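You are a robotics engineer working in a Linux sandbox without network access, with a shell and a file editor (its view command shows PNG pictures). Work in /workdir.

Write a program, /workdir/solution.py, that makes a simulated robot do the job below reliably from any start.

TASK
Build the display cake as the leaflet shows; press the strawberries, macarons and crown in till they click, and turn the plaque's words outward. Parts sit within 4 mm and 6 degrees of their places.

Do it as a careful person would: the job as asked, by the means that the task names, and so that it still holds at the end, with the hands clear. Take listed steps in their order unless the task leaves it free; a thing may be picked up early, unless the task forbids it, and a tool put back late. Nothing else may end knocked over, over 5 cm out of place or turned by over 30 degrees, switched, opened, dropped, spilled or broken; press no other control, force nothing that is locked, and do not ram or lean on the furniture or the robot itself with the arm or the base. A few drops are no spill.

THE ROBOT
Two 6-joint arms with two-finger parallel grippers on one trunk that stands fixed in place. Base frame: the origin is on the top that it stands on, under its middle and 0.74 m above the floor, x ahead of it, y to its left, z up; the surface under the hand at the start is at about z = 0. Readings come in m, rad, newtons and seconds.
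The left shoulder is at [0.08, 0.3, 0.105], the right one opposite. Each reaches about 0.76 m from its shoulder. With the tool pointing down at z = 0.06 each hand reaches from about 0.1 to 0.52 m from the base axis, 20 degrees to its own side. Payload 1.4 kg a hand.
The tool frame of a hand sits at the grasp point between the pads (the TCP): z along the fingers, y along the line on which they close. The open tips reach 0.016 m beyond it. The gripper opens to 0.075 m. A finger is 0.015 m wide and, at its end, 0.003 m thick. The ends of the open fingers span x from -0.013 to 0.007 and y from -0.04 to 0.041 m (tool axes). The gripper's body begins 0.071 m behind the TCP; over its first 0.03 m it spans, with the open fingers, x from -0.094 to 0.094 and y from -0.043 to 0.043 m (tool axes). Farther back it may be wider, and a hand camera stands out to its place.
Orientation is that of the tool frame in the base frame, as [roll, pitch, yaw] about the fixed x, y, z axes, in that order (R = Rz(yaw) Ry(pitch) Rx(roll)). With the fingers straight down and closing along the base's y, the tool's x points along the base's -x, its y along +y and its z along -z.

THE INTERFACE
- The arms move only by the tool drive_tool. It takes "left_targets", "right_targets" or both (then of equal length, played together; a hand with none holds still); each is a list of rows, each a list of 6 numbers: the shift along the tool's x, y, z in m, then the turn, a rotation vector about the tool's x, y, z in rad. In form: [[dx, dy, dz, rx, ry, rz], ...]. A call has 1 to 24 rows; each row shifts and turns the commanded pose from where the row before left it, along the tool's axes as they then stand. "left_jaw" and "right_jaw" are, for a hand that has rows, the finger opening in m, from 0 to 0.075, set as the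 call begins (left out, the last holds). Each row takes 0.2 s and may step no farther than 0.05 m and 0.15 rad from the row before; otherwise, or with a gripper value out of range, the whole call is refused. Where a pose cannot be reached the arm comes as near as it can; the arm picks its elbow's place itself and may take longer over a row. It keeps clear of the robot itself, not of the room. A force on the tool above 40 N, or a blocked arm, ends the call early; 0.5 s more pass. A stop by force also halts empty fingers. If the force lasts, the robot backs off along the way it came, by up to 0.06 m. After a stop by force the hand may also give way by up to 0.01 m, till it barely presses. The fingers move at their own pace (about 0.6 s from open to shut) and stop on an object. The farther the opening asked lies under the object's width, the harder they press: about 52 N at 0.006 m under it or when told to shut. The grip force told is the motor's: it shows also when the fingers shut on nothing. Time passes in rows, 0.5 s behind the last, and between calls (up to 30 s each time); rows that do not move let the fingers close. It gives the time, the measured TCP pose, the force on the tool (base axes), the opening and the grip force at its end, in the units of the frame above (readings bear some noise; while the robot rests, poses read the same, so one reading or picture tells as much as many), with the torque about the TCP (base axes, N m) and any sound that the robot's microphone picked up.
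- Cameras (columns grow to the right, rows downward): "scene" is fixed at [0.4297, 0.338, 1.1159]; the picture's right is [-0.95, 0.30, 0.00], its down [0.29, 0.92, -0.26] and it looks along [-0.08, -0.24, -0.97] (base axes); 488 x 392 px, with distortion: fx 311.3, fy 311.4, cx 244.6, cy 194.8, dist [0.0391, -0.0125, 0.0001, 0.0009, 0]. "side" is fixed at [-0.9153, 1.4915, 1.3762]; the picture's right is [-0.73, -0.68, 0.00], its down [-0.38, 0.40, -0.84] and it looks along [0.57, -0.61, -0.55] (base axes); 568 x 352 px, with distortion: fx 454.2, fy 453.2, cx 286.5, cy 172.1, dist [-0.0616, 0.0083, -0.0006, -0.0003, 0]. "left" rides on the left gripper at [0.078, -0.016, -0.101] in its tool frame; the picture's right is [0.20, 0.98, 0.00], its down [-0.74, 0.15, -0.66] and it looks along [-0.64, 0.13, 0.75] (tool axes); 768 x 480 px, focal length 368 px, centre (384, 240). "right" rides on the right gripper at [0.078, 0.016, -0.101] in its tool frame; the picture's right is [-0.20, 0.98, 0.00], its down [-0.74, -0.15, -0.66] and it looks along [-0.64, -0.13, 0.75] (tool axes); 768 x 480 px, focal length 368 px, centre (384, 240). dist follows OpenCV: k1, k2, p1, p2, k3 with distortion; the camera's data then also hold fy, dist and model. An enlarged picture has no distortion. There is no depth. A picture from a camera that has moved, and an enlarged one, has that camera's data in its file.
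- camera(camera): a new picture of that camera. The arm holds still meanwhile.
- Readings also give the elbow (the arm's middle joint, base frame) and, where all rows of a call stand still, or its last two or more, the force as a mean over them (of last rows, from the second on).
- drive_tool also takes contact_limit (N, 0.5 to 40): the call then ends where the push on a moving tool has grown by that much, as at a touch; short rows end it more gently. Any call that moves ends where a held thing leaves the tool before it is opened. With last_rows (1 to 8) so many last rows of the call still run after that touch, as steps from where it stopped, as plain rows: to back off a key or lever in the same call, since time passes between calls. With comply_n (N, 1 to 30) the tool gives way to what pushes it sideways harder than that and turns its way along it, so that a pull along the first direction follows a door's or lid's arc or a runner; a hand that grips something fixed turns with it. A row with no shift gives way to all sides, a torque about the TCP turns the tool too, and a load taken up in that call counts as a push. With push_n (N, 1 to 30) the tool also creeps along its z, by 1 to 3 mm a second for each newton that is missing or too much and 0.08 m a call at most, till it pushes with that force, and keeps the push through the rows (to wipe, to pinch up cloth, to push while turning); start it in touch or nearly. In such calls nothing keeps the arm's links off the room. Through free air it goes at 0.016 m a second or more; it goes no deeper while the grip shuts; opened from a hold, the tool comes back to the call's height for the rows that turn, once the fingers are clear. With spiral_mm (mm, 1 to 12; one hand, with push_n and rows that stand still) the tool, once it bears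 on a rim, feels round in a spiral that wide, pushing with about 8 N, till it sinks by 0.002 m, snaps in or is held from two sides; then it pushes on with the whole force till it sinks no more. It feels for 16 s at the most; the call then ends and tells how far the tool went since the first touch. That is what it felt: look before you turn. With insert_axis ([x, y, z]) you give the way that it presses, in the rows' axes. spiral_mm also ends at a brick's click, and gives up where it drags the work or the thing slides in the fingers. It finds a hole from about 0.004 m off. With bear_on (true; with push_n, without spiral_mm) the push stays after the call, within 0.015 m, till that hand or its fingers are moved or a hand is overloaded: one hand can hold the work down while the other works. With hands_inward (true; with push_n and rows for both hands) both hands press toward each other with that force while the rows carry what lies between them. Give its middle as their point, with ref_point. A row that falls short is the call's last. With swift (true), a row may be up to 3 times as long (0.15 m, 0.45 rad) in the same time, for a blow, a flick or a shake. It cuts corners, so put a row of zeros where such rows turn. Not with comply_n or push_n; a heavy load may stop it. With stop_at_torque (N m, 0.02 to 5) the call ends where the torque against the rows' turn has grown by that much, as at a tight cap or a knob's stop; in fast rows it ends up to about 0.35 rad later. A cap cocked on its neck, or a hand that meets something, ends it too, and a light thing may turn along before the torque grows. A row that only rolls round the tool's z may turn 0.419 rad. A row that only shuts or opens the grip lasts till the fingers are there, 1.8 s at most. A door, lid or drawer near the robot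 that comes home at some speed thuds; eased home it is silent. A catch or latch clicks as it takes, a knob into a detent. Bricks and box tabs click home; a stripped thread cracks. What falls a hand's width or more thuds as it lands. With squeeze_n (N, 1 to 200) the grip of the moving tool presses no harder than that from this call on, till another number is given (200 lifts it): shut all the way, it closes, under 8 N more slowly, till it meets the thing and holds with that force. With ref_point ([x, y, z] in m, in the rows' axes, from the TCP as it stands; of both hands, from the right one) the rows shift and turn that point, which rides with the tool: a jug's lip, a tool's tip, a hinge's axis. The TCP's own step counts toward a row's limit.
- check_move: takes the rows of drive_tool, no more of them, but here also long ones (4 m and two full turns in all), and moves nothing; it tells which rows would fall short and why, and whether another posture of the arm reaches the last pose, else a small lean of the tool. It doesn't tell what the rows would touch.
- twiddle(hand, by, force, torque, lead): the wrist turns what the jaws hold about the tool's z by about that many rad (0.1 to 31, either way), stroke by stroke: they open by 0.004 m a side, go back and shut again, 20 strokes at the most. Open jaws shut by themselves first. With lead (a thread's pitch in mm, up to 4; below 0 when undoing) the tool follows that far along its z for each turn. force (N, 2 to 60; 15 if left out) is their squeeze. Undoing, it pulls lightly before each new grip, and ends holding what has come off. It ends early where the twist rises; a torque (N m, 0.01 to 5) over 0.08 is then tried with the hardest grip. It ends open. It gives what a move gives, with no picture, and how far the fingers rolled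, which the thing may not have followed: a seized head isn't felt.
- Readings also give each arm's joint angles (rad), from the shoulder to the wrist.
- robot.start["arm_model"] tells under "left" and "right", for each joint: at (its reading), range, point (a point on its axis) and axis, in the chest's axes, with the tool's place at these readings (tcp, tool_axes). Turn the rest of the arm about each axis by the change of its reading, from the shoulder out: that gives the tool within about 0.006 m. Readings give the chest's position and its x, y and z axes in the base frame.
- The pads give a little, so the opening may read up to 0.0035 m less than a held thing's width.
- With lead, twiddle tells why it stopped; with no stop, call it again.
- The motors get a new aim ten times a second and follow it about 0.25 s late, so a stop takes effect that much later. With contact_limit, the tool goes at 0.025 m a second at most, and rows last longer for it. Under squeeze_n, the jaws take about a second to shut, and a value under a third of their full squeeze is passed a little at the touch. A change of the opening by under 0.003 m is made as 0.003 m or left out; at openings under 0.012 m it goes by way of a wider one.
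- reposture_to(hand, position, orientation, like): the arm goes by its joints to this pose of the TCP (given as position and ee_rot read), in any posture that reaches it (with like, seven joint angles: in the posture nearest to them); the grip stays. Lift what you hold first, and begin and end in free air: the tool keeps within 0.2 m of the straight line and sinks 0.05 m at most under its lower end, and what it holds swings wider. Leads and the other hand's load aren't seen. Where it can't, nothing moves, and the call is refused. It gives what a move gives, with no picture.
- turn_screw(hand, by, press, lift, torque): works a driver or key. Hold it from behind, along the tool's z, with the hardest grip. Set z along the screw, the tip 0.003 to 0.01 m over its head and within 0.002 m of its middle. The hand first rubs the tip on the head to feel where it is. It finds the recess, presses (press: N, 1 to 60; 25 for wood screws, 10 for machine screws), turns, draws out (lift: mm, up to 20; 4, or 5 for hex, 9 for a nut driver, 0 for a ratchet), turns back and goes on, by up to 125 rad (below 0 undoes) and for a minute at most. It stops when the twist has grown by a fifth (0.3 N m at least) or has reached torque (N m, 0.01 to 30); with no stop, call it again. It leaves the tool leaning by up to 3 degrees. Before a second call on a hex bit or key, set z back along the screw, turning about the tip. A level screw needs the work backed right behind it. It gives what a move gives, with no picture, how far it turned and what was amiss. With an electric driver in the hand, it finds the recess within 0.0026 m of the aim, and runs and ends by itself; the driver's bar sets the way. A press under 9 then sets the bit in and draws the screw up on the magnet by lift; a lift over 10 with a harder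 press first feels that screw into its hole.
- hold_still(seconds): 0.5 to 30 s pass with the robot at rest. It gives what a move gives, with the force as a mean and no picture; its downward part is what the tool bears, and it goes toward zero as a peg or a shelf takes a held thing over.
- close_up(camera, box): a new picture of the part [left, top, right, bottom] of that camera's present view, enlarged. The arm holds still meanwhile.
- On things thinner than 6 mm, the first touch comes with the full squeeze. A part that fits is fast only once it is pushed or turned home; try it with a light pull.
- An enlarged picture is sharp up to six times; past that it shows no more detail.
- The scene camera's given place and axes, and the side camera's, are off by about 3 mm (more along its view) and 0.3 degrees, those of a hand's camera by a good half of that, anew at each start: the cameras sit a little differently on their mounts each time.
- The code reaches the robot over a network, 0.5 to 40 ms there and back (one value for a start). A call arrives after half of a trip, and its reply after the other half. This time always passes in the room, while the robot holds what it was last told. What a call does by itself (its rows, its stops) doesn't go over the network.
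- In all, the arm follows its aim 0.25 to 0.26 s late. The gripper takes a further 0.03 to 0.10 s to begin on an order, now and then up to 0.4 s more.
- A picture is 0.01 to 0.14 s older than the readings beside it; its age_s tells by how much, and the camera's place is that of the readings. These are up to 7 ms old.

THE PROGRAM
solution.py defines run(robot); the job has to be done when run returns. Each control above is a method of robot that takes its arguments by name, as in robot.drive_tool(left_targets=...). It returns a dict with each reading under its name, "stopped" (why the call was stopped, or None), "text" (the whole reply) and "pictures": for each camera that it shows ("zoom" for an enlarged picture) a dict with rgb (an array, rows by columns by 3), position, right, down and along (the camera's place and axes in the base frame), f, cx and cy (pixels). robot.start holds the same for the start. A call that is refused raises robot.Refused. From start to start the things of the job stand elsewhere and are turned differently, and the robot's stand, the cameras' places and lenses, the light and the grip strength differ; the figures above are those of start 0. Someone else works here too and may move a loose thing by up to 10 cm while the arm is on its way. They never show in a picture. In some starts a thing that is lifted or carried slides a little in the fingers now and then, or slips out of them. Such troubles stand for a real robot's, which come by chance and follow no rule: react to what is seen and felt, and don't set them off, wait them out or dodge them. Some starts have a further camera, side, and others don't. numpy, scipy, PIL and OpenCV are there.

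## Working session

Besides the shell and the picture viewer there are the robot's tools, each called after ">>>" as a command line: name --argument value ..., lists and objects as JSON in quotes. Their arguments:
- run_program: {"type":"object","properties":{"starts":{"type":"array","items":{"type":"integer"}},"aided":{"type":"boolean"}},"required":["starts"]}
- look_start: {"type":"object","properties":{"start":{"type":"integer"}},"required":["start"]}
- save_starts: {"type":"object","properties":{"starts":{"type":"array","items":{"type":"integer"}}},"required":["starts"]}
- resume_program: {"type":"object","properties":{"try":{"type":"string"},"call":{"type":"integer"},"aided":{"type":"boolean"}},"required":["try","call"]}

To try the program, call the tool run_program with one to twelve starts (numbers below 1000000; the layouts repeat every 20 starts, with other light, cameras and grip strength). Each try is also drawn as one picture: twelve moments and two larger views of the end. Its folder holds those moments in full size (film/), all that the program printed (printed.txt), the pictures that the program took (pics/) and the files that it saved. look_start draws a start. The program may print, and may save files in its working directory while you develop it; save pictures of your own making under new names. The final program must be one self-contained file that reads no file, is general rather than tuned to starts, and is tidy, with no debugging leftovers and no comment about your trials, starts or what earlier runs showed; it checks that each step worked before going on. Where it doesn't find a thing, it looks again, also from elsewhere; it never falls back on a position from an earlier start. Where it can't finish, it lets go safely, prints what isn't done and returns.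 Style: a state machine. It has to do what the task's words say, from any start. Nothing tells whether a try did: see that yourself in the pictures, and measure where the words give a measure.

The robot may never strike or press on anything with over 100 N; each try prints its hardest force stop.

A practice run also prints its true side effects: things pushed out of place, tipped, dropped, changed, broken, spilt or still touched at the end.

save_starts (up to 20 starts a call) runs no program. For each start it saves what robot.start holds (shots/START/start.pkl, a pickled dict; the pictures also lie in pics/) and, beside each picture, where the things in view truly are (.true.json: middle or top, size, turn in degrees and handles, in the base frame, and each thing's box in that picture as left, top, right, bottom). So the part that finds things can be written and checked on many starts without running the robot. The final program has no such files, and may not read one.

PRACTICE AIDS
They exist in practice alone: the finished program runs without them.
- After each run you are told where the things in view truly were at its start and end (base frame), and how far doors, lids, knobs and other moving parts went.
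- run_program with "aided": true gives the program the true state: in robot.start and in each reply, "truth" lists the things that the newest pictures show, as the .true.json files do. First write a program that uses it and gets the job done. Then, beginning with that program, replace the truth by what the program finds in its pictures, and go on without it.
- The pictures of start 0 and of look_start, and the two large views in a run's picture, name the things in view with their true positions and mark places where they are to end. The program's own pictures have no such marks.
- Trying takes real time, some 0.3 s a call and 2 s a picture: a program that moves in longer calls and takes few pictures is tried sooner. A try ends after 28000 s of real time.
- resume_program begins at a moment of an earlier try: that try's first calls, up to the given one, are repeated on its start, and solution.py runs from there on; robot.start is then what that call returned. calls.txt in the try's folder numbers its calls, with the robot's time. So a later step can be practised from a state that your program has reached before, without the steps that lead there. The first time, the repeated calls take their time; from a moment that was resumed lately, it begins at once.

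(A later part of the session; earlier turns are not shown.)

```bash
cd /workdir && cat src/f_planning.py
```

```text
# ---------------------------------------------------------------- planning

JOINT_COST = np.array([0.45, 0.45, 0.4, 0.28, 0.2, 0.14])
LINKS = sum(len(spheres) for spheres in LINK_SPHERES)
# The controller keeps the hands, as it reads them, about a margin away from these cores of the arms' bases.
KEEP_OUT = [solid for y in (300, -300) for solid in (slab(np.eye(4), (46, 74), (y - 86, y + 86), (0, 53)),
                                                     post(np.eye(4), (60, y), 41, 84, 119))]
KEEP_OUT_MARGIN = 0.017


def sphere_gaps(centres, radii, other_centres, other_radii):
    """For sets of spheres (..., n, 3): the least gap of each set to one other set."""
    points = centres.reshape(-1, 3)
    r = np.broadcast_to(radii, centres.shape[:-1]).ravel()
    reach = (other_radii.max() + 0.04 + r)[:, None]
    near = np.nonzero(np.all((points > other_centres.min(0) - reach) & (points < other_centres.max(0) + reach), 1))[0]
    gaps = np.full(len(points), 0.04)
    for batch in np.array_split(near, len(near) // 20000 + 1):
        if len(batch):
            gaps[batch] = (cdist(points[batch], other_centres) - other_radii).min(1) - r[batch]
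    return gaps.reshape(centres.shape[:-1]).min(-1)


def aside(hand, yaw=1.4):
    """A posture in which an arm leaves the table to the other one."""
    return np.array([yaw * SIDE[hand], -0.3, 1.6, 0.9, 0, 0])


def padded(centres, radii, extra):
    """An arm's spheres, with those of its links enlarged."""
    return centres, radii + extra * (np.arange(len(radii)) >= len(radii) - LINKS)


class Space:
    """The free space of one arm, with a given opening and load, among solids.

    The other arm counts as it stands if it is given, else as standing aside.
    """

    def __init__(self, arm, solids, opening, load=None, other=None):
        self.arm, self.solids, self.opening, self.load = arm, solids, opening, load
        hand = OTHER[arm.hand]
        spheres = other.spheres(other.q, other.width, other.load()) if other else arm_spheres(hand, aside(hand), FULL_OPENING)
        self.other = padded(*spheres, 0.015)

    def gaps(self, q, enough=0.03):
        """The clearance at joint vectors; negative too where they are out of reach. The links keep 1 cm more."""
        q = np.asarray(q)
        gaps, valid = np.full(q.shape[:-1], -1.0), self.arm.room(q) > 0
        if valid.any():
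            centres, radii = padded(*self.arm.spheres(q[valid], self.opening, self.load), 0.01)
            shoulder = np.broadcast_to(arm_base(self.arm.hand), (len(centres), 1, 3))
            trunk = np.concatenate([centres[:, -LINKS:3 - LINKS], shoulder], 1)
            own = np.linalg.norm(centres[:, :-LINKS, None] - trunk[:, None], axis=-1) - radii[:-LINKS, None] - 0.052
            hand = hand_spheres(self.arm.hand, self.opening)
            as_read = apply(forward(self.arm.hand, q[valid] - self.arm.errors[:6]), hand[:, :3])
            gap = np.min([clearance(centres, radii, self.solids, enough), own.min((1, 2)),
                          clearance(as_read, hand[:, 3] + KEEP_OUT_MARGIN, KEEP_OUT, enough)], 0)
            gaps[valid] = np.minimum(gap, sphere_gaps(centres, radii, *self.other))
        return gaps

    def route(self, start, goal, margin=0.018):
        """Corners of a joint path that keeps a margin, except near ends that don't; None where none is found."""
        ends = np.array([start, goal])
        end_gaps, end_points = np.minimum(self.gaps(ends, margin + 0.01), margin), self.arm.tool_at(ends)[:, :3, 3]
        end_room = np.minimum(self.arm.room(ends), 0.02)

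        def free(q):
            away = np.linalg.norm(self.arm.tool_at(q)[:, None, :3, 3] - end_points, axis=-1)
            needed = np.minimum((end_gaps - 0.002 + 0.2 * away).min(1), margin)
            return (self.gaps(q, margin + 0.01) >= needed) & (self.arm.room(q) >= end_room.min() - 0.005)

        def passable(a, b):
            return free(np.linspace(a, b, int(np.abs((b - a) * JOINT_COST).sum() / 0.018) + 3)[1:-1]).all()

        if passable(start, goal):
            return [goal]
        rng = np.random.default_rng(0)
        raised = np.concatenate([self.arm.joints(shifted(self.arm.tool_at(ends), UP * z)) for z in (0.03, 0.06, 0.1, 0.15)])
        for count in (150, 500):
            along = start + rng.choice([0, 0, 0.3, 0.5, 0.7, 1, 1], (count, 1)) * (goal - start)
            scatter = rng.normal(size=(count, 6)) * rng.uniform(0.02, 0.16, (count, 1)) / JOINT_COST
            nodes = np.vstack([raised[np.isfinite(raised).all(1)], along + scatter - [0, 0.1, 0.1, 0, 0, 0]])
            nodes = np.vstack([ends, nodes[free(nodes)]])
            lengths, checked = cdist(nodes * JOINT_COST, nodes * JOINT_COST) ** 1.15 + 0.05, set()
            lengths[0, 1] = lengths[1, 0] = 0
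            for _ in range(count):
                before = dijkstra(lengths, indices=1, return_predecessors=True)[1]
                if before[0] < 0:
                    break
                chain = [0]
                while chain[-1] != 1:
                    chain.append(before[chain[-1]])
                for i, j in zip(chain, chain[1:]):
                    if (i, j) not in checked and not passable(nodes[i], nodes[j]):
                        lengths[i, j] = lengths[j, i] = 0
                        break
                    checked.add((i, j))
                else:
                    return list(nodes[chain[1:]])
        return None


def viewpoints(arm, point, distances, count=3000):
    """Joint vectors, within reach, from which the hand's camera sees a point just above the fingertips."""
    rng = np.random.default_rng(1)
    R = rot(2, rng.uniform(0, 2 * np.pi, count)) @ rot(1, rng.uniform(2.1, 3.1, count)) @ rot(2, rng.uniform(0, 2 * np.pi, count))
    cameras = frame(R @ rot(0, -0.3), point - R[:, :, 2] * rng.uniform(*distances, (count, 1)))
    q = arm.joints(cameras @ inverse(arm.mount))
    return q[arm.room(q) > 0.15]


FINGERTIP, JAW_SLACK, HOVER, STANDOFF = 0.0155, 0.013, 0.045, 0.05
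HANDOVER_COST, REGRIP_COST = 3.5, 18.0
# How awkward it is to place a part at each hold angle, in degrees. At -40 the camera looks along its axis.
AWKWARDNESS = ((-180, 40), (-105, 12), (-70, 8), (-40, 8), (-15, 4), (0, 1), (12, 0), (30, 0), (50, 1), (70, 3.5), (95, 9), (180, 40))


def hold_angle(hold):
    """The angle from the fingers to a held part's foot; positive where the foot points to the camera's side."""
    return np.arctan2(-hold[..., 0, 2], -hold[..., 2, 2])


def flipped(kind, pose):
    return pose @ frame(rot(0, np.pi), [0, 0, kind.low + kind.high])


def alike(kind, pose, count=36):
    """The poses, over turns about its axis, that leave a part the same."""
    count = {TIER: 4, PLAQUE: 1}.get(kind, count)
    return pose @ frame(rot(2, 2 * np.pi * np.arange(count) / count))


def nearest_tool(kind, pose, hold, tool):
    """Of the tool poses that give a hold on a part at a pose, the one that is turned least from a given one."""
    tools = alike(kind, pose, 720) @ inverse(hold)
    return tools[np.argmax(np.einsum("nij,ij->n", tools[:, :3, :3], tool[:3, :3]))]


class Holds:
    """Ways to hold a part: its poses in the tool's frame, the widths of the grip, their firmness, their ease for placing."""

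    def __init__(self, kind, poses, widths, firmness):
        self.kind, self.poses, self.widths, self.firmness = kind, np.array(poses), np.array(widths), np.array(firmness)
        angles = np.degrees(hold_angle(self.poses))
        self.ease = -np.interp(np.abs(angles) + 12 if kind is TIER else angles, *zip(*AWKWARDNESS))

    def tools(self, pose):
        """Tool poses (hold, turn) for a part at a pose."""
        return alike(self.kind, pose)[None] @ inverse(self.poses)[:, None]


@functools.cache
def all_holds(kind):
    """The holds in which nothing but the pads meets the part."""
    found, solids = [], part_solids(kind, np.eye(4))
    depths = ((0.004, -2.5), (0.0065, -1.0), (0.011, 0.0)) if kind in (PILLAR, CANDLE, PLAQUE) else ((0.0065, -1.0), (0.011, 0.0))
    for (z, width, spin), (depth, firmness) in itertools.product(kind.grips, depths):
        spheres = hand_spheres("left", width + 0.002)
        for angle in np.radians(np.arange(-180, 180, 10)):
            R = rot(1, angle + np.pi) @ rot(2, spin)
            pose = frame(R, [0.0015 - 0.4 * depth, 0, FINGERTIP - depth] - R[:, 2] * z)
            if clearance(apply(inverse(pose), spheres[:, :3]), spheres[:, 3], solids) > -0.0003:
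                found.append((pose, width, firmness - 4 * (width > 0.05)))
    return Holds(kind, *zip(*found))


def held(arm):
    """The hold that an arm has now; for a reversible part, either way up."""
    kind = arm.part.kind
    poses = [arm.hold] + [flipped(kind, arm.hold)] * kind.reversible
    return Holds(kind, poses, [arm.width + 0.002] * len(poses), [0.0] * len(poses))


def gap_merit(gaps):
    return -np.interp(gaps, [-0.004, 0, 0.002, 0.004, 0.007, 0.012], [40, 12, 6, 2.5, 0.8, 0])


def room_merit(room):
    return -np.interp(room, [0, 0.1, 0.3], [4, 1, 0])


def rate_descents(arm, holds, tools, solids, wanted=True, least=0.0015):
    """The merit of coming straight down to each tool pose with the jaws a little open; -inf where it can't be done."""
    merits = np.full(tools.shape[:2], -np.inf)
    q = arm.joints(np.stack([shifted(tools, UP * z) for z in (0, 0.008, 0.02, HOVER)]))
    room, reach = arm.room(q).min(0), np.linalg.norm((tools[..., :3, 3] - arm_base(arm.hand))[..., :2], axis=-1)
    posture = room_merit(room) - 1.5 * (1 + tools[..., 2, 2]) - 10 * np.maximum(reach - 0.45, 0) - arm.wariness(q[0])
    for width in np.unique(holds.widths):
        chosen = (room > 0.04) & ((holds.widths == width) & wanted)[:, None]
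        space, gaps = Space(arm, solids, width + JAW_SLACK), np.where(chosen, 0.012, -1.0)
        for step, spare in zip(q, (0, 0.0005, 0.001, 0.003)):
            chosen = gaps > least
            gaps[chosen] = np.minimum(gaps[chosen], space.gaps(step[chosen], 0.015) - spare)
        chosen = gaps > least
        merits[chosen] = (gap_merit(gaps) + posture)[chosen]
    return merits


class Plan:
    """A tool pose for an arm, with the hold that it gives on a part and the merit of going there."""

    def __init__(self, merit=-np.inf, arm=None, tool=None, hold=None, width=None, **details):
        self.merit, self.arm, self.tool, self.hold, self.width = merit, arm, tool, hold, width
        self.__dict__.update(details)

    def __bool__(self):
        return bool(np.isfinite(self.merit))


def best_of(plans):
    return max(plans, key=lambda plan: plan.merit, default=Plan())


def meetings(giver, kind, poses, width, merits):
    """Plans for the other hand to pinch a part that lies at one of the poses; their tools are in the giver's frame.

    merits tell what each of the kind's holds is worth to that hand.
    """
    holds, plans = all_holds(kind), []
    for i, pose in itertools.product(np.argsort(-merits)[:30], poses):
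        if merits[i] > best_of(plans).merit - 3:
            tools = alike(kind, pose, 24) @ inverse(holds.poses[i])
            gaps = np.full(len(tools), 0.04)
            for back, retreat in ((0, None), (0, 0.0), (0.012, None), (0.03, None), (0, 0.015), (0, 0.035)):
                giving = hand_spheres(giver, width + (-0.002 if retreat is None else JAW_SLACK))
                taking = hand_spheres(OTHER[giver], holds.widths[i] + (JAW_SLACK if retreat is None else 0))
                gaps = np.minimum(gaps, sphere_gaps(apply(tools @ frame(p=-back * UP), taking[:, :3]), taking[:, 3],
                                                    giving[:, :3] - (retreat or 0) * UP, giving[:, 3]))
                tools, gaps = tools[gaps > 0.001], gaps[gaps > 0.001]
            plans += [Plan(merits[i] + gap_merit(gap), None, tool, holds.poses[i], holds.widths[i]) for tool, gap in zip(tools, gaps)]
    return plans


class Prospects:
    """What each hold of a kind is worth to each arm on the way to a seat.

    A part goes there directly, by way of the other hand, or after being set down and gripped anew.
    Handovers count as hoped for until best() needs to know.
    """

    def __init__(self, kind, direct):
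        self.kind, self.direct, self.hoped, self.known = kind, direct, {}, set()
        for hand, merits in direct.items():
            passed = -REGRIP_COST if kind is TIER else direct[OTHER[hand]].max() - HANDOVER_COST
            self.hoped[hand] = np.maximum(merits, max(passed, -REGRIP_COST))

    def best(self, hand, merits):
        """The hold whose prospect and given merit add up to the most, and that sum."""
        holds, hoped, direct = all_holds(self.kind), self.hoped[hand], self.direct[hand]
        while True:
            i = np.argmax(hoped + merits)
            if (hand, i) in self.known or hoped[i] <= max(direct[i], -REGRIP_COST) or not np.isfinite(merits[i]):
                return i, hoped[i] + merits[i]
            poses = [holds.poses[i]] + [flipped(self.kind, holds.poses[i])] * self.kind.reversible
            meeting = best_of(meetings(hand, self.kind, poses, holds.widths[i], self.direct[OTHER[hand]] + holds.firmness))
            hoped[i] = max(direct[i], meeting.merit - HANDOVER_COST, -REGRIP_COST)
            self.known.add((hand, i))


class Planner:
    """Chooses how to pick, hand over, place, press and set down."""

    def __init__(self, body, world):
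        self.body, self.world = body, world

    def placing_merits(self, arm, kind, seats):
        """For each hold of a kind, the merit of the best way to place it in one of the seats."""
        holds, solids = all_holds(kind), self.world.solids()
        rated = [rate_descents(arm, holds, holds.tools(self.world.cake @ seat.local), solids, holds.ease > -12) for seat in seats]
        return holds.ease + np.max(rated, (0, 2))

    def prospects(self, kind, seats):
        return Prospects(kind, {hand: self.placing_merits(arm, kind, seats) for hand, arm in self.body.arms.items()})

    def pick(self, part, arm, prospects, least=0.0015, turn_cost=0.0):
        kind, plans = part.kind, []
        holds, solids = all_holds(kind), self.world.solids([part])
        for pose in [part.pose] + [flipped(kind, part.pose)] * kind.reversible:
            tools = holds.tools(pose)
            merits = rate_descents(arm, holds, tools, solids, least=least) + holds.firmness[:, None]
            merits -= turn_cost * np.sqrt(np.maximum(3 - np.einsum("...ij,ij", tools[..., :3, :3], arm.tool[:3, :3]), 0))
            i, merit = prospects.best(arm.hand, merits.max(1))
            plans.append(Plan(merit - 3 * part.failures, arm, tools[i, merits[i].argmax()], holds.poses[i], holds.widths[i],
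                              part=part, least=least))
        return best_of(plans)

    def descent(self, arm, poses, least=0.0015):
        """The best way for an arm to lower what it holds to one of some poses; index tells to which."""
        holds, solids, plans = held(arm), self.world.solids(), []
        for index, pose in enumerate(poses):
            tools = holds.tools(pose)
            merits = rate_descents(arm, holds, tools, solids, least=least)
            merits -= np.nan_to_num(np.linalg.norm((arm.joints(tools) - arm.q) * JOINT_COST, axis=-1)) - holds.ease[:, None]
            i, k = np.unravel_index(merits.argmax(), merits.shape)
            plans.append(Plan(merits[i, k], arm, tools[i, k], holds.poses[i], holds.widths[i], index=index))
        return best_of(plans)

    def place(self, arm, seats, least=0.0015):
        return self.descent(arm, [self.world.cake @ seat.local for seat in seats], least)

    def free_spots(self, arm, radius):
        """Level spots on an arm's side of the table, far from other things and from each other."""
        world = self.world
        grid = np.stack(np.meshgrid(np.arange(-0.2, 0.1, 0.02), SIDE[arm.hand] * np.arange(0.17, 0.47, 0.02), 0.0), -1)
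        spots = apply(world.station, grid.reshape(-1, 3))
        levels = world.levels(spots[:, None] + ring(radius + 0.01, 8))
        reach = np.linalg.norm((spots - arm_base(arm.hand))[:, :2], axis=1)
        spots = (spots + levels[:, :1] * UP)[(np.ptp(levels, axis=1) < 0.001) & (reach > 0.16) & (reach < 0.42)]
        things = [solid for solid in world.solids() if solid.high[2] > 0.015]
        gaps, chosen = clearance(spots[:, None] + 0.015 * UP, np.array([radius]), things, 0.06), []
        for spot, gap in zip(spots[np.argsort(-gaps)], np.sort(-gaps)):
            if gap < 0 and all(np.linalg.norm(spot - other) > 0.05 for other in chosen):
                chosen.append(spot)
        return chosen[:4]

    def set_down(self, arm, prospects):
        """A way to lay what an arm holds where it can be gripped better, or at least safely; pose is where it will rest."""
        kind, plans = arm.part.kind, []
        rests = [tilt for tilt in kind.rests if tilt > 1 or kind not in (PILLAR, CANDLE, PLAQUE)]
        as_held = [abs(hold_angle(arm.hold))]
        for tilts, lift in ((rests, 0.0), (rests, 0.008), (as_held, 0.002), (as_held, 0.012)):
            for spot in self.free_spots(arm, kind.shape.radius):
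                for pose in resting_poses(kind, spot, spot[2], tilts)[::2]:
                    plan = self.descent(arm, [shifted(pose, UP * lift)])
                    if plan:
                        again = best_of(self.pick(Part(kind, pose), other, prospects) for other in self.body.arms.values())
                        plan.merit, plan.pose = plan.merit + 2 * max(again.merit, -30), pose
                        plans.append(plan)
                if len(plans) > 4:
                    break
            if plans:
                break
        return best_of(plans)

    def meetings(self, giver, seats):
        """The meetings for what an arm holds, best first; the taker's camera should see the part as it comes."""
        taker, kind = self.body.other(giver), giver.part.kind
        merits = self.placing_merits(taker, kind, seats) + all_holds(kind).firmness
        plans = sorted(meetings(giver.hand, kind, held(giver).poses, giver.width + 0.002, merits), key=lambda plan: -plan.merit)[:40]
        points = apply(giver.hold, kind.shape.points[::len(kind.shape.points) // 40 + 1])
        for plan in plans:
            eye = (plan.tool @ frame(p=-STANDOFF * UP) @ taker.mount)[:3, 3]
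            plan.merit -= 5 * screened(eye, points, hand_bodies(np.eye(4), giver.width)).mean()
        return sorted(plans, key=lambda plan: -plan.merit)

    def handover(self, giver, seats):
        """A way to pass a part to the other hand; stand is the giver's joint vector for it."""
        taker, solids, plans = self.body.other(giver), self.world.solids(), []
        rng = np.random.default_rng(2)
        places = rng.uniform((0.2, -0.12, 0.15), (0.42, 0.12, 0.32), (12000, 3))
        tools = frame(Rotation.from_quat(rng.normal(size=(len(places), 4))).as_matrix(), places)
        stands = giver.joints(np.stack([tools, tools @ frame(p=-STANDOFF * UP)]))
        room = giver.room(stands).min(0)
        tools, stands, room = tools[room > 0.15], stands[:, room > 0.15], room[room > 0.15]
        for meeting in self.meetings(giver, seats)[:10]:
            q = taker.joints(np.stack([tools @ meeting.tool, tools @ meeting.tool @ frame(p=-STANDOFF * UP)]))
            least = np.minimum(room, taker.room(q).min(0))
            merits = np.where(least > 0.15, 2 * room_merit(least / 1.5) - 8 * (tools[:, 2, 3] - 0.15), -np.inf)
            merits -= np.linalg.norm((stands[0] - giver.q) * JOINT_COST, axis=1) + taker.wariness(q[0])
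            for i in np.argsort(-merits)[:25]:
                if not np.isfinite(merits[i]):
                    break
                giving, taking = (padded(*arm.spheres(at[0, i], FULL_OPENING), 0.015) for arm, at in ((giver, stands), (taker, q)))
                apart = min(sphere_gaps(a[0][-LINKS:], a[1][-LINKS:], *b) for a, b in ((giving, taking), (taking, giving)))
                free = min(Space(arm, solids, FULL_OPENING).gaps(at).min() for arm, at in ((giver, stands[:, i]), (taker, q[:, i])))
                if apart > 0.012 and free > 0.025:
                    plans.append(Plan(meeting.merit + merits[i], taker, tools[i] @ meeting.tool, meeting.hold, meeting.width,
                                      stand=stands[0, i]))
                    break
        return best_of(plans)

    def press(self, arm, seat):
        """A way to press a seated part down with the shut fingertips; point is where they touch it, in the tool's frame."""
        top = apply(self.world.cake @ seat.local, [0, 0, seat.kind.high if seat.kind is not CROWN else 0.012])
        yaw, tilt, roll = (a.ravel() for a in np.meshgrid(np.arange(24) * np.pi / 12, np.arange(0, 1.2, 0.1), np.arange(12) * np.pi / 6))
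        R = rot(2, yaw) @ rot(1, np.pi - tilt) @ rot(2, roll)
        points = np.c_[0.001 - 0.0045 * np.clip(R[:, 2, 0] / 0.15, -1, 1), -0.002 * np.clip(R[:, 2, 1] / 0.15, -1, 1),
                       np.full(len(R), FINGERTIP)]
        tools = frame(R, top - np.einsum("nij,nj->ni", R, points))
        q = arm.joints(np.stack([tools, shifted(tools, UP * 0.025)]))
        lean = 28 * leaning(arm.hand, np.nan_to_num(q[0]), points.mean(0))
        room = np.minimum(arm.room(q).min(0), arm.room(q[0] + lean) + 0.05)
        gaps = np.full(len(R), -1.0)
        gaps[room > -0.2] = Space(arm, self.world.solids([seat.part]), 0.0).gaps(q[:, room > -0.2]).min(0)
        merits = gap_merit(gaps / 1.5) + room_merit(room) + 20 * np.minimum(room, 0) - 2 * tilt - 10 * np.abs(lean[:, 3:]).max(1)
        merits = np.where(gaps > 0.003, merits - np.linalg.norm((q[0] - arm.q) * JOINT_COST, axis=1) - arm.wariness(q[0]), -np.inf)
        i = merits.argmax()
        return Plan(merits[i], arm, tools[i], point=points[i])
```

```bash
cd /workdir && cat src/d_world.py && cat dev/ed.py dev/mk.sh dev/debug.py dev/sum.py
```

```text
# ---------------------------------------------------------------- what is known of the table

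class Solid:
    """An obstacle: a box with half sizes (x, y, z) or a drum with (radius, half height), round a pose."""

    def __init__(self, pose, half, owner=None):
        self.local, self.half, self.owner = inverse(pose), np.array(half, float), owner
        extent = np.abs(pose[:3, :3]) @ (self.half if len(half) == 3 else self.half[[0, 0, 1]])
        self.low, self.high = pose[:3, 3] - extent, pose[:3, 3] + extent

    def distance(self, points):
        p = apply(self.local, points)
        if len(self.half) == 2:
            p = np.c_[np.hypot(p[:, 0], p[:, 1]), p[:, 2]]
        d = np.abs(p) - self.half
        return np.linalg.norm(np.maximum(d, 0), axis=1) + np.minimum(d.max(1), 0)


def slab(pose, x, y, z, owner=None):
    """A box obstacle from its extent, in millimetres, in a frame."""
    bounds = np.array([x, y, z]) / 1000
    return Solid(pose @ frame(p=bounds.mean(1)), np.ptp(bounds, axis=1) / 2, owner)


def post(pose, at, radius, low, high, owner=None):
    """An upright drum obstacle, in millimetres, in a frame."""
    return Solid(pose @ frame(p=np.array([at[0], at[1], (low + high) / 2]) / 1000), (radius / 1000, (high - low) / 2000), owner)


def rod(a, b, radius):
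    a, b = np.array(a), np.array(b)
    return Solid(axis_frame((a + b) / 2, b - a), (radius, np.linalg.norm(b - a) / 2))


def robot_solids():
    base = np.eye(4)
    solids = [post(base, (0, 0), 58, 0, 50), post(base, (0, 0), 45, 50, 125), rod((0, 0, 0.09), (-0.19, 0, 0.6), 0.035)]
    for y in (300, -300):
        solids += [slab(base, (20, 100), (y - 105, y + 105), (0, 8)), post(base, (60, y), 45, 0, 60)]
    return solids


def station_solids(pose):
    solids = [slab(pose, (-600, 700), (-900, 900), (-300, 0))]
    solids += [slab(pose, (-166, 114), sorted((160 * s, 420 * s)), (0, BOARD_TOP)) for s in (1, -1)]
    solids += [post(pose, at, radius, 0, top) for at, radius, top in BOSSES]
    x, y = PLAQUE_RACK
    return solids + [
        slab(pose, (x - 8, x + 8), (y - 22, y + 22), (0, RACK_TOP)),
        slab(pose @ frame(rot(1, np.radians(29.5)), [0.133, 0, 0]), (0, 200), (95, 525), (-20, 315)),  # leaflet
        slab(pose, (132, 335), (-186, 85), (0, 88)), slab(pose, (118, 335), (-172, 71), (0, 88)),  # carton
        post(pose, (132, -172), 14, 0, 88), post(pose, (132, 71), 14, 0, 88), slab(pose, (145, 320), (-130, 55), (0, 125)),
        slab(pose, (210, 320), (-450, -205), (0, 45)), slab(pose, (168, 210), (-445, -345), (0, 28), "cloth"),
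        slab(pose, (178, 210), (-345, -305), (0, 8), "cloth"),
        slab(pose, (-900, 400), (-1200, -538), (0, 118)), slab(pose, (-250, 400), (-1200, -585), (0, 190)),  # counter
        slab(pose, (60, 400), (-1200, -575), (0, 420)), slab(pose, (335, 700), (-1200, -350), (0, 1000))]  # wall


def cake_solids(pose):
    solids = [slab(pose, (-160, 110), (-120, 120), (0, 8)), post(pose, (0, 0), 100, 0, CAKE_TOP, "cake"),
              slab(pose, (HOLDER_X - 8, HOLDER_X + 8), (-33, 33), (0, HOLDER_TOP), "cake")]
    solids += [post(pose, at, 13, 0, ROSETTE_TOP, "cake") for at in np.vstack([CHOCOLATE_ROSETTES, CREAM_ROSETTES])]
    return solids + [post(pose, at, 10.5, 0, SOCKET_TOP, "cake") for at in GOLD_SOCKETS]


def clearance(centres, radii, solids, enough=0.03):
    """For sets of spheres (..., n, 3): the least gap of each set to the solids, counted up to enough."""
    points = centres.reshape(-1, 3)
    r = np.broadcast_to(radii, centres.shape[:-1]).ravel()
    gaps = np.full(len(points), enough)
    low, high = (points - (r + enough)[:, None]).T.copy(), (points + (r + enough)[:, None]).T.copy()
    if len(points):
        least, most = low.min(1), high.max(1)
        for solid in solids:
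            if np.all(solid.low < most) and np.all(solid.high > least):
                near = np.nonzero((low[2] < solid.high[2]) & (low[1] < solid.high[1]) & (high[1] > solid.low[1])
                                  & (low[0] < solid.high[0]) & (high[0] > solid.low[0]))[0]
                if len(near):
                    gaps[near] = np.minimum(gaps[near], solid.distance(points[near]) - r[near])
    return gaps.reshape(centres.shape[:-1]).min(-1)


def part_solids(kind, pose, owner=None):
    if kind is PLAQUE:
        return [slab(pose, (-3, 3), (-28, 28), (0, 40), owner)]
    solids = [post(pose, (0, 0), *(1000 * d), owner) for d in kind.drums]
    if kind is TIER:
        solids += [post(pose, at, 9, TIER_TOP, PINK_TOP, owner) for at in PINK_ROSETTES]
    return solids


class Part:
    """A part on the table, in a hand (holder) or in its seat on the cake (seat)."""

    def __init__(self, kind, pose):
        self.kind, self.pose, self.seat, self.holder = kind, pose, None, None
        self.failures, self.words_known = 0, kind is not PLAQUE

    @property
    def middle(self):
        return apply(self.pose, self.kind.shape.centre)

    @property
    def loose(self):
        return self.seat is None and self.holder is None


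class Seat:
    """A place on the cake, the part that is in it, and whether that has clicked home."""

    def __init__(self, kind, x, y, z):
        self.kind, self.local = kind, frame(p=np.array([x, y, z]) / 1000)
        self.part, self.clicked, self.tried, self.given_up = None, False, False, False

    @property
    def done(self):
        return self.part is not None and (self.clicked or not self.kind.clicks)


class World:
    """The station, the cake with its seats, and the parts, in the base frame."""

    def __init__(self):
        self.station, self.cake, self.parts = None, None, []
        self.seats = [Seat(*entry) for entry in SEATS]

    def move_cake(self, pose):
        """The cake stands level on the table, under this pose; what is seated goes with it."""
        self.cake = frame(rot(2, yaw_of(pose)), pose[:3, 3] * [1, 1, 0])
        for part in self.parts:
            if part.seat is not None:
                part.pose = self.cake @ part.seat.local

    def fill(self, seat, part):
        seat.part, part.seat, part.pose = part, seat, self.cake @ seat.local

    def forget(self, part):
        """A part isn't where it was thought to be, nor is what it carried."""
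        for other in [other for other in self.parts if part.kind is TIER and other.seat and other.kind in (CROWN, CANDLE)]:
            self.forget(other)
        if part.seat is not None:
            part.seat.part, part.seat.clicked = None, False
        self.parts.remove(part)

    def ground(self):
        return [(STATION, self.station)]

    def bodies(self, without=None):
        parts = [(part.kind.shape, part.pose) for part in self.parts if part is not without and not part.holder]
        return [(CAKE, self.cake), (RACKS, self.station)] + parts

    def solids(self, without=()):
        solids = robot_solids() + station_solids(self.station) + cake_solids(self.cake)
        solids += [solid for part in self.parts if not part.holder for solid in part_solids(part.kind, part.pose, part)]
        return [solid for solid in solids if not any(solid.owner is w or solid.owner == w for w in without)]

    def levels(self, points):
        """The height of the flat top under each point; NaN off the table and where the fixed things stand."""
        x, y = (1000 * apply(inverse(self.station), points)[..., k] for k in (0, 1))
        u, v = (1000 * apply(inverse(self.cake), points)[..., k] for k in (0, 1))
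        level = np.where((np.abs(x + 26) < 140) & (np.abs(np.abs(y) - 290) < 130), BOARD_TOP, 0.0)
        level = np.where((np.abs(u + 25) < 135) & (np.abs(v) < 120), 8.0, level)
        level = np.where(np.hypot(u, v) < 100, CAKE_TOP, level)
        outside = (np.abs(y) > 525) | (points[..., 0] < 0.0) | (x > np.where(y > -190, 135, 330))
        return np.where(outside, np.nan, level) / 1000

    def rack_poses(self, kind):
        places = {CANDLE: CANDLE_BOSSES, PLAQUE: [PLAQUE_RACK]}.get(kind, [])
        return [self.station @ frame(p=np.array([x, y, BOARD_TOP]) / 1000) for x, y in places]

    def find_in_racks(self, views):
        """Add the thin parts, which show little from above, wherever no view speaks against one in its rack."""
        for part in [Part(kind, pose) for kind in KINDS for pose in self.rack_poses(kind)]:
            if not any(self.contradicts(view, part, 0.6) for view in views):
                self.parts.append(part)

    def find_parts(self, view, kind):
        """Look through a view for parts of a kind that aren't known yet, in the seats tried and loose, and add them."""
        for seat in self.seats:
            if seat.kind is kind and seat.tried and seat.part is None and self.missing(kind):
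                if self.in_seat(view, seat):
                    self.parts.append(Part(kind, None))
                    self.fill(seat, self.parts[-1])
        if self.missing(kind):
            votes = Evidence(view, self.ground(), self.bodies()).of(kind.colour).copy()
            for _ in range(8):
                sighting = self.next_sighting(view, kind, votes) if self.missing(kind) else None
                if sighting is None:
                    break
                if sighting.distinct:
                    self.parts.append(Part(kind, sighting.pose))

    def in_seat(self, view, seat):
        """Whether a view shows a part upright in a seat."""
        kind, pose = seat.kind, self.cake @ seat.local
        sighting = recognise(view, kind, [pose], self.ground(), self.bodies(seat.part), (0.002,) * 3 + (0.04,) * 3, False, pose)
        off = difference(sighting.pose, pose) if sighting else np.ones(6)
        return np.linalg.norm(off[:3]) < 0.005 and np.linalg.norm(off[3:5]) < 0.12

    def contradicts(self, view, part, strength=0.3):
        """Whether a view shows that a part isn't where it is thought to be."""
        kind, bodies = part.kind, self.bodies(part)
        if view.depth(part.middle) < 0.05 or view.hidden(around(part.middle, kind.shape.radius / 2), bodies).mean() > 0.4:
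            return False
        window = view.window(part.middle, 1.25 * kind.shape.radius + 0.004, 90)
        votes, area = Evidence(window, self.ground(), bodies).colours(kind, part.pose, 3)
        return votes.max() < -strength * area

    def missing(self, kind):
        return kind.count - sum(part.kind is kind for part in self.parts)

    def resting_near(self, view, kind, pixel):
        """The coarse poses at rest of a part whose middle shows at a pixel."""
        poses = resting_poses(kind, np.zeros(3), 0.0, kind.rests)
        centres = np.array([apply(pose, kind.shape.centre) for pose in poses])
        found = [pose for pose in self.rack_poses(kind)
                 if np.linalg.norm(np.cross(view.rays(pixel), apply(pose, kind.shape.centre) - view.eye)) < 0.02]
        for level in (0.0, BOARD_TOP / 1000, CAKE_TOP / 1000):
            places = np.array([view.on_level(pixel, level + centre[2]) for centre in centres])
            fits = np.abs(self.levels(places[:, None] + ring(0.008, 6)) - level) < 0.003
            found += [shifted(pose, place - centre) for pose, place, centre, ok in zip(poses, places, centres, fits.any(1)) if ok]
        return found

    def grounded(self, view, kind, pose):
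        """A part's pose, drawn along the line of sight out of a top that it would be sunk into."""
        points, ray = apply(pose, kind.shape.points), view.eye - pose[:3, 3]
        sunk = np.percentile(np.nan_to_num(self.levels(points)) - points[:, 2], 97)
        return shifted(pose, ray * sunk / ray[2]) if 0.004 < sunk < 0.012 else pose

    def next_sighting(self, view, kind, votes):
        """Examine the largest patch of the kind's colour in the votes, and strike it out of them."""
        rows, columns = np.nonzero(votes > 0.3)
        places = view.on_level(np.c_[columns, rows], 0.025)
        keep = np.isfinite(self.levels(places)) | (np.linalg.norm(places - self.cake[:3, 3], axis=1) < 0.14)
        if kind is CANDLE:
            keep &= apply(inverse(self.station), places)[:, 0] < 0.14
        rows, columns = rows[keep], columns[keep]
        if not len(rows):
            return None
        scale = view.f / np.median(view.depth(places[keep]))
        mask = np.zeros(votes.shape, np.float32)
        mask[rows, columns] = 1
        density = cv2.GaussianBlur(mask, (0, 0), 0.45 * kind.shape.radius * scale)
        pixel = np.array(np.unravel_index(density.argmax(), density.shape)[::-1])
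        near = np.hypot(columns - pixel[0], rows - pixel[1]) < 0.8 * kind.shape.radius * scale
        if near.sum() < 15e-6 * scale ** 2:
            return None
        votes[rows[near], columns[near]] = 0
        poses = self.resting_near(view, kind, pixel)
        spread = resting(kind, 0.33 * kind.shape.radius)
        sighting = recognise(view, kind, poses, self.ground(), self.bodies(), spread) if poses else Sighting()
        if sighting.distinct:
            sighting.pose = self.grounded(view, kind, sighting.pose)
            votes[cv2.dilate(np.uint8(view.paint([(kind.shape, sighting.pose)]) != UNKNOWN), np.ones((5, 5))) > 0] = 0
        return sighting


def resting(kind, shift=0.007):
    """How far a part that rests on the table may lie from a coarse guess."""
    return (shift, shift) + ((0.0005, 0.01, 0.01, 0.2) if kind is TIER else (0.002, 0.15, 0.15, 0.2))
def sub(f,a,b,n=1):
    f=[x for x in __import__('glob').glob('/workdir/src/%s_*.py'%f)][0] if len(f)==1 else f
    s=open(f).read();assert s.count(a)>=1,(f,a);assert n==0 or s.count(a)==n,(f,a,s.count(a));open(f,'w').write(s.replace(a,b))
def between(f,a,b,new):
    f=[x for x in __import__('glob').glob('/workdir/src/%s_*.py'%f)][0] if len(f)==1 else f
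    s=open(f).read();assert s.count(a)==1,(a,s.count(a));i=s.index(a);j=s.index(b,i+1) if b else len(s);open(f,'w').write(s[:i]+new+s[j:])
#!/bin/sh
cd /workdir; cat src/*.py dev/debug.py "$@" > solution.py; python3 -m py_compile solution.py


# ======== DEV ONLY
import pickle,time,traceback
np.set_printoptions(precision=1,suppress=True,linewidth=220)
DBG=dict(n=0,body=None,t0=time.time())
def mm(x): return np.round(np.asarray(x)*1000,1)
def say(*a): print('[%4.0f]'%DBG['body'].reply['t'],*a,flush=True)
def _draw(view,items,others=()):
    im=np.ascontiguousarray(np.clip(view.rgb[...,::-1],0,255)).astype('u1')
    for shape,pose in items:
        pts,n,i,o=outline(view,shape,pose,others,shape.radius<0.1,400)
        if not len(pts): continue
        px=view.project(apply(pose,pts));off,st=find_edges(view,px,n,i,o,3)
        for p,of,s in zip(px,off,st):
            cv2.circle(im,(int(round(p[0])),int(round(p[1]))),1,(255,0,0) if s>0.15 and abs(of)<1.2 else (255,0,255),-1)
    return im
def dump(tag,view,items,extra=None):
    DBG['n']+=1;name='d%03d_%s'%(DBG['n'],tag)
    pass
    names={id(k.shape):k.name for k in KINDS};names.update({id(CAKE):'cake',id(RACKS):'racks',id(STATION):'station',id(FINGER_SHAPES[0]):'f0',id(FINGER_SHAPES[1]):'f1',id(PALM_SHAPE):'palm'})
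    pickle.dump(dict(jpg=cv2.imencode('.jpg',view.rgb.astype('u1'),[cv2.IMWRITE_JPEG_QUALITY,98,cv2.IMWRITE_JPEG_SAMPLING_FACTOR,cv2.IMWRITE_JPEG_SAMPLING_FACTOR_444])[1],f=view.f,centre=view.centre,pose=view.pose,white=view.white,covered=np.packbits(view.covered),screens=[(names.get(id(s)),T) for s,T in view.screens],items=[(names.get(id(s)),T) for s,T in items],extra=extra,truth=DBG['body'].robot.last_truth,
        bodies=[(names.get(id(s)),T) for s,T in DBG['world'].bodies()],station=DBG['world'].station),open(name+'.pkl','wb'))
    return name
class Spy:
    def __init__(s,robot): s._r=robot;s.last_truth=robot.start.get('truth');s.log=open('log.txt','w')
    def __getattr__(s,k):
        f=getattr(s._r,k)
        if not callable(f) or k=='Refused': return f
        def g(**kw):
            r=f(**kw)
            if r.get('truth'): s.last_truth=r['truth']
            if k not in('camera','close_up'):
                s.log.write('%s %s\n%s\n'%(k,{a:(len(b) if 'targets' in a else b) for a,b in kw.items()},' | '.join(l for l in r['text'].split('\n') if not any(w in l for w in('joint angles','elbow','chest','ee_rot','truth')))));s.log.flush()
            return r
        return g
_B=Body.__init__
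def _binit(self,robot): _B(self,Spy(robot));DBG['body']=self
Body.__init__=_binit
_W=World.__init__
def _winit(self): _W(self);DBG['world']=self
World.__init__=_winit
_hv=Body.hand_view
def _hand_view(self,arm,points=None):
    DBG['view']=_hv(self,arm,points);return DBG['view']
Body.hand_view=_hand_view
def tilt(T): return round(float(np.degrees(angle_between(T[:3,2],UP))))
def truth_of(kind,pose):
    L=[t for t in DBG['body'].robot.last_truth or [] if kind.name in t['name']]
    if not L or 'truth' not in DBG['body'].robot.start: return ''
    c=apply(pose,kind.shape.centre-0.0025*UP*(kind is CANDLE));t=min(L,key=lambda t:np.linalg.norm(c-t['centre']))
    ck=[k for k in DBG['body'].robot.start['truth'] if 'display' in k['name']][0]
    C=DBG['cake0']@inverse(frame(rot(2,np.radians(ck['yaw']+90)),np.r_[ck['centre'][:2],0])@frame(p=[0.025,0,0]))
    return 'TRUE err %s tilt %d/%d'%(mm(c-apply(C,t['centre'])),tilt(pose),t['tilt'])
def wrap(cls,name):
    def deco(f):
        orig=getattr(cls,name)
        setattr(cls,name,lambda self,*a,**k:f(orig,self,*a,**k))
    return deco
def wsum(w): return {k.name:w.missing(k) for k in KINDS if w.missing(k)},'cake',mm(w.cake[:2,3]),'tilts',' '.join('%s%d'%(p.kind.name[:2],tilt(p.pose)) for p in w.parts if p.loose and p.kind not in(TIER,))
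@wrap(Eyes,'first_survey')
def _(o,self): o(self);DBG['cake0']=self.world.cake;say('survey',*wsum(self.world))
@wrap(Eyes,'survey')
def _(o,self,*a): r=o(self,*a);say('resurvey',a,*wsum(self.world));return r
@wrap(Eyes,'search')
def _(o,self,views):
    o(self,views)
    for k,v in views.items(): dump('scene_'+k,v,[(p.kind.shape,p.pose) for p in self.world.parts if not p.holder])
@wrap(Eyes,'calibrate')
def _(o,self,arm,*a): o(self,arm,*a);say('calib',arm.hand,arm.calibrated,mm(arm.errors).round(),arm.calibrate(),arm.white.round())
_rc=recognise
def recognise(*a,**k):
    DBG['s']=_rc(*a,**k);return DBG['s']
def sq(s): return '%sq%.2f sh%.2f'%('' if s else 'NONE ',s.quality,s.share)
@wrap(Eyes,'part_from_hand')
def _(o,self,arm,part):
    prior=part.pose;r=o(self,arm,part);s=DBG['s'];k=part.kind;P=prior if s.pose is None else s.pose
    n=dump('look_'+k.name,DBG['view'],[(k.shape,P)],dict(prior=prior))
    say(n,sq(s),'moved %s turned %.0f %s'%(mm(apply(P,k.shape.centre)-apply(prior,k.shape.centre)),np.degrees(angle_between(P[:3,2],prior[:3,2])),truth_of(k,P)))
    return r
@wrap(Eyes,'part_in_hand')
def _(o,self,arm,h):
    s=o(self,arm,h);k=h.part.kind;prior=inverse(arm.tool)@h.tool@h.hold;P=prior if s.pose is None else s.pose
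    n=dump(('held_' if h is arm else 'offered_')+k.name,DBG['view'],[(k.shape,P)],dict(prior=prior,tool=arm.tool,width=h.width,holder=h.tool))
    say(n,'w%.1f'%(h.width*1000),sq(s),'moved %s angle %.0f->%.0f side %s %s'%(mm(apply(P,k.shape.centre)-apply(prior,k.shape.centre)),np.degrees(hold_angle(prior)),np.degrees(hold_angle(P)),np.degrees(P[1,2]).round(1),truth_of(k,arm.tool@P)))
    return s
_fp=fit_pose
def fit_pose(views,shape,*a,**k):
    f=_fp(views,shape,*a,**k);DBG['fit']=(shape,f);return f
@wrap(Eyes,'seat_from_hand')
def _(o,self,arm,seat):
    p=o(self,arm,seat);sh,f=DBG['fit'];n=dump('seat',DBG['view'],[(sh,f.pose)])
    say(n,'sh %.2f n %d'%(f.share,f.count),mm(difference(p,self.world.cake@seat.local)));return p
@wrap(World,'in_seat')
def _(o,self,view,seat):
    r=o(self,view,seat);s=DBG['s'];prior=self.cake@seat.local;P=prior if s.pose is None else s.pose
    n=dump('check_'+seat.kind.name,view,[(seat.kind.shape,P)],dict(prior=prior))
    say(n,r,sq(s),mm(difference(P,prior)).round(),'nominal',truth_of(seat.kind,prior));return r
@wrap(Eyes,'read_words')
def _(o,self,part):
    r=o(self,part);say(dump('words',DBG['view'],[(PLAQUE.shape,part.pose)]),r);return r
@wrap(Body,'note')
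def _(o,self,reply):
    o(self,reply);extra=[l for l in reply['text'].split('\n') if 'out of reach' in l or not l.startswith(('left','right','t:','chest','stops so','truth'))]
    if DBG.get('push') is not None:
        a=DBG['push'];DBG['trace'].append('%.0fN %.1f%s'%(a.force[2],1000*(a.tool[2,3]-DBG['z0']),'*' if extra else ''))
    if extra: say('   >>',' | '.join(extra)[:200])
    return reply
@wrap(Body,'bear_down')
def _(o,self,arm,point,forces):
    DBG['push']=arm;DBG['trace']=['%.0fN %.1f'%(arm.force[2],1000*(arm.tool[2,3]-DBG['z0']))]
    r=o(self,arm,point,forces);DBG['push']=None;say('   bear',', '.join(DBG['trace']));return r
@wrap(Job,'lower')
def _(o,self,arm,tool,kind):
    DBG['z0']=tool[2,3];r=o(self,arm,tool,kind);say('   lower',r,mm(difference(arm.tool,tool)).round(1));return r
@wrap(Job,'take')
def _(o,self,arm,part,plan):
    before=arm.tool;r=o(self,arm,part,plan);say('   take','w %.1f'%(arm.width*1000),'F',arm.force,'shift',mm(difference(arm.tool,before))[:3]);return r
def _state(name):
    @wrap(Job,name)
    def _(o,self):
        t=time.process_time()
        if name=='press': DBG['z0']=self.seat.part.pose[2,3]+self.seat.kind.high+0.016
        r=o(self);p=self.plan
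        if r in(State.PICK,State.PLACE,State.HAND_OVER):
            say(r.name,p.arm.hand,(p.part.kind.name+' tilt %d at %s'%(tilt(p.part.pose),mm(p.part.middle).round())) if r is State.PICK else '' if r is State.HAND_OVER else 'seat %d'%self.world.seats.index(self.seat),
                'merit %.1f angle %.0f w %.0f tool tilt %d'%(p.merit,np.degrees(hold_angle(p.hold)),p.width*1000,180-tilt(p.tool)),'cpu %.1f'%(time.process_time()-t))
        elif r not in(State.CHOOSE,State.INSPECT,State.CHECK): say(r.name)
        return r
for _n in State:
    if _n is not State.DONE: _state(_n.name.lower())
# compact story of runs: sum.py 15 [start..]
import sys,glob,re
run=int(sys.argv[1])
for d in sorted(glob.glob('runs/%03d_start*'%run),key=lambda d:int(d.split('start')[1])):
    if sys.argv[2:] and d.split('start')[1] not in sys.argv[2:]: continue
    out=[];print('==',d)
    for l in open(d+'/printed.txt'):
        l=l.rstrip();m=re.match(r'\[ *(\d+)\] (.*)',l)
        if not m: out.append('\n  !! '+l[:150]+'\n  ');continue
        t,r=m.groups();w=r.split()
        if w[0]=='PICK': out.append('| %s %s%s %s%s(%s)'%(t,w[2][:2],w[4],w[1][0].upper(),w[w.index('angle')+1],w[w.index('merit')+1][:-2]))
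        elif w[0]=='HAND_OVER': out.append('H'+w[w.index('angle')+1])
        elif w[0]=='PLACE': out.append('P%s(%s)'%(w[3],w[w.index('merit')+1][:-2]))
        elif w[0]=='lower': out.append('in' if w[1]=='True' else 'MISS')
        elif w[0]=='>>': out.append('snap' if 'snap' in r and len(r)<30 else '<%s>'%re.sub(r'hand out of reach.*?\(','',r[3:])[:70])
        elif w[0]=='survey' or (w[0]=='resurvey' and '{}' not in r): out.append(r[:r.index('cake')])
        elif w[0] in('PRESS','SET_DOWN','SEARCH','DONE'): out.append(w[0]+'@'+t)
        elif re.match(r'd\d+_',w[0]):
            m=re.search(r'TRUE err \[(.*?)\] tilt (\d+)/(\d+)',r);bad='NONE' in r or 'False' in r
            if m:
                e=max(abs(float(x)) for x in m.group(1).split());a,b=int(m.group(2)),int(m.group(3));dt=abs(a-b)
                if 'pillar' in r: dt=min(dt,abs(180-a-b))
                if (e>5 or dt>6) and e<40: out.append('%s(e%.0f t%d/%d%s)'%(w[0][1:9],e,a,b,' NONE'*bad));continue
            if bad: out.append(w[0][1:9]+':'+('NONE' if 'NONE' in r else 'False'))
            elif 'seat' in w[0] and (float(w[2])<0.6 or int(w[4])<41): out.append('%s(sh%s n%s)'%(w[0][1:],w[2],w[4]))
    print(' '.join(out))
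```

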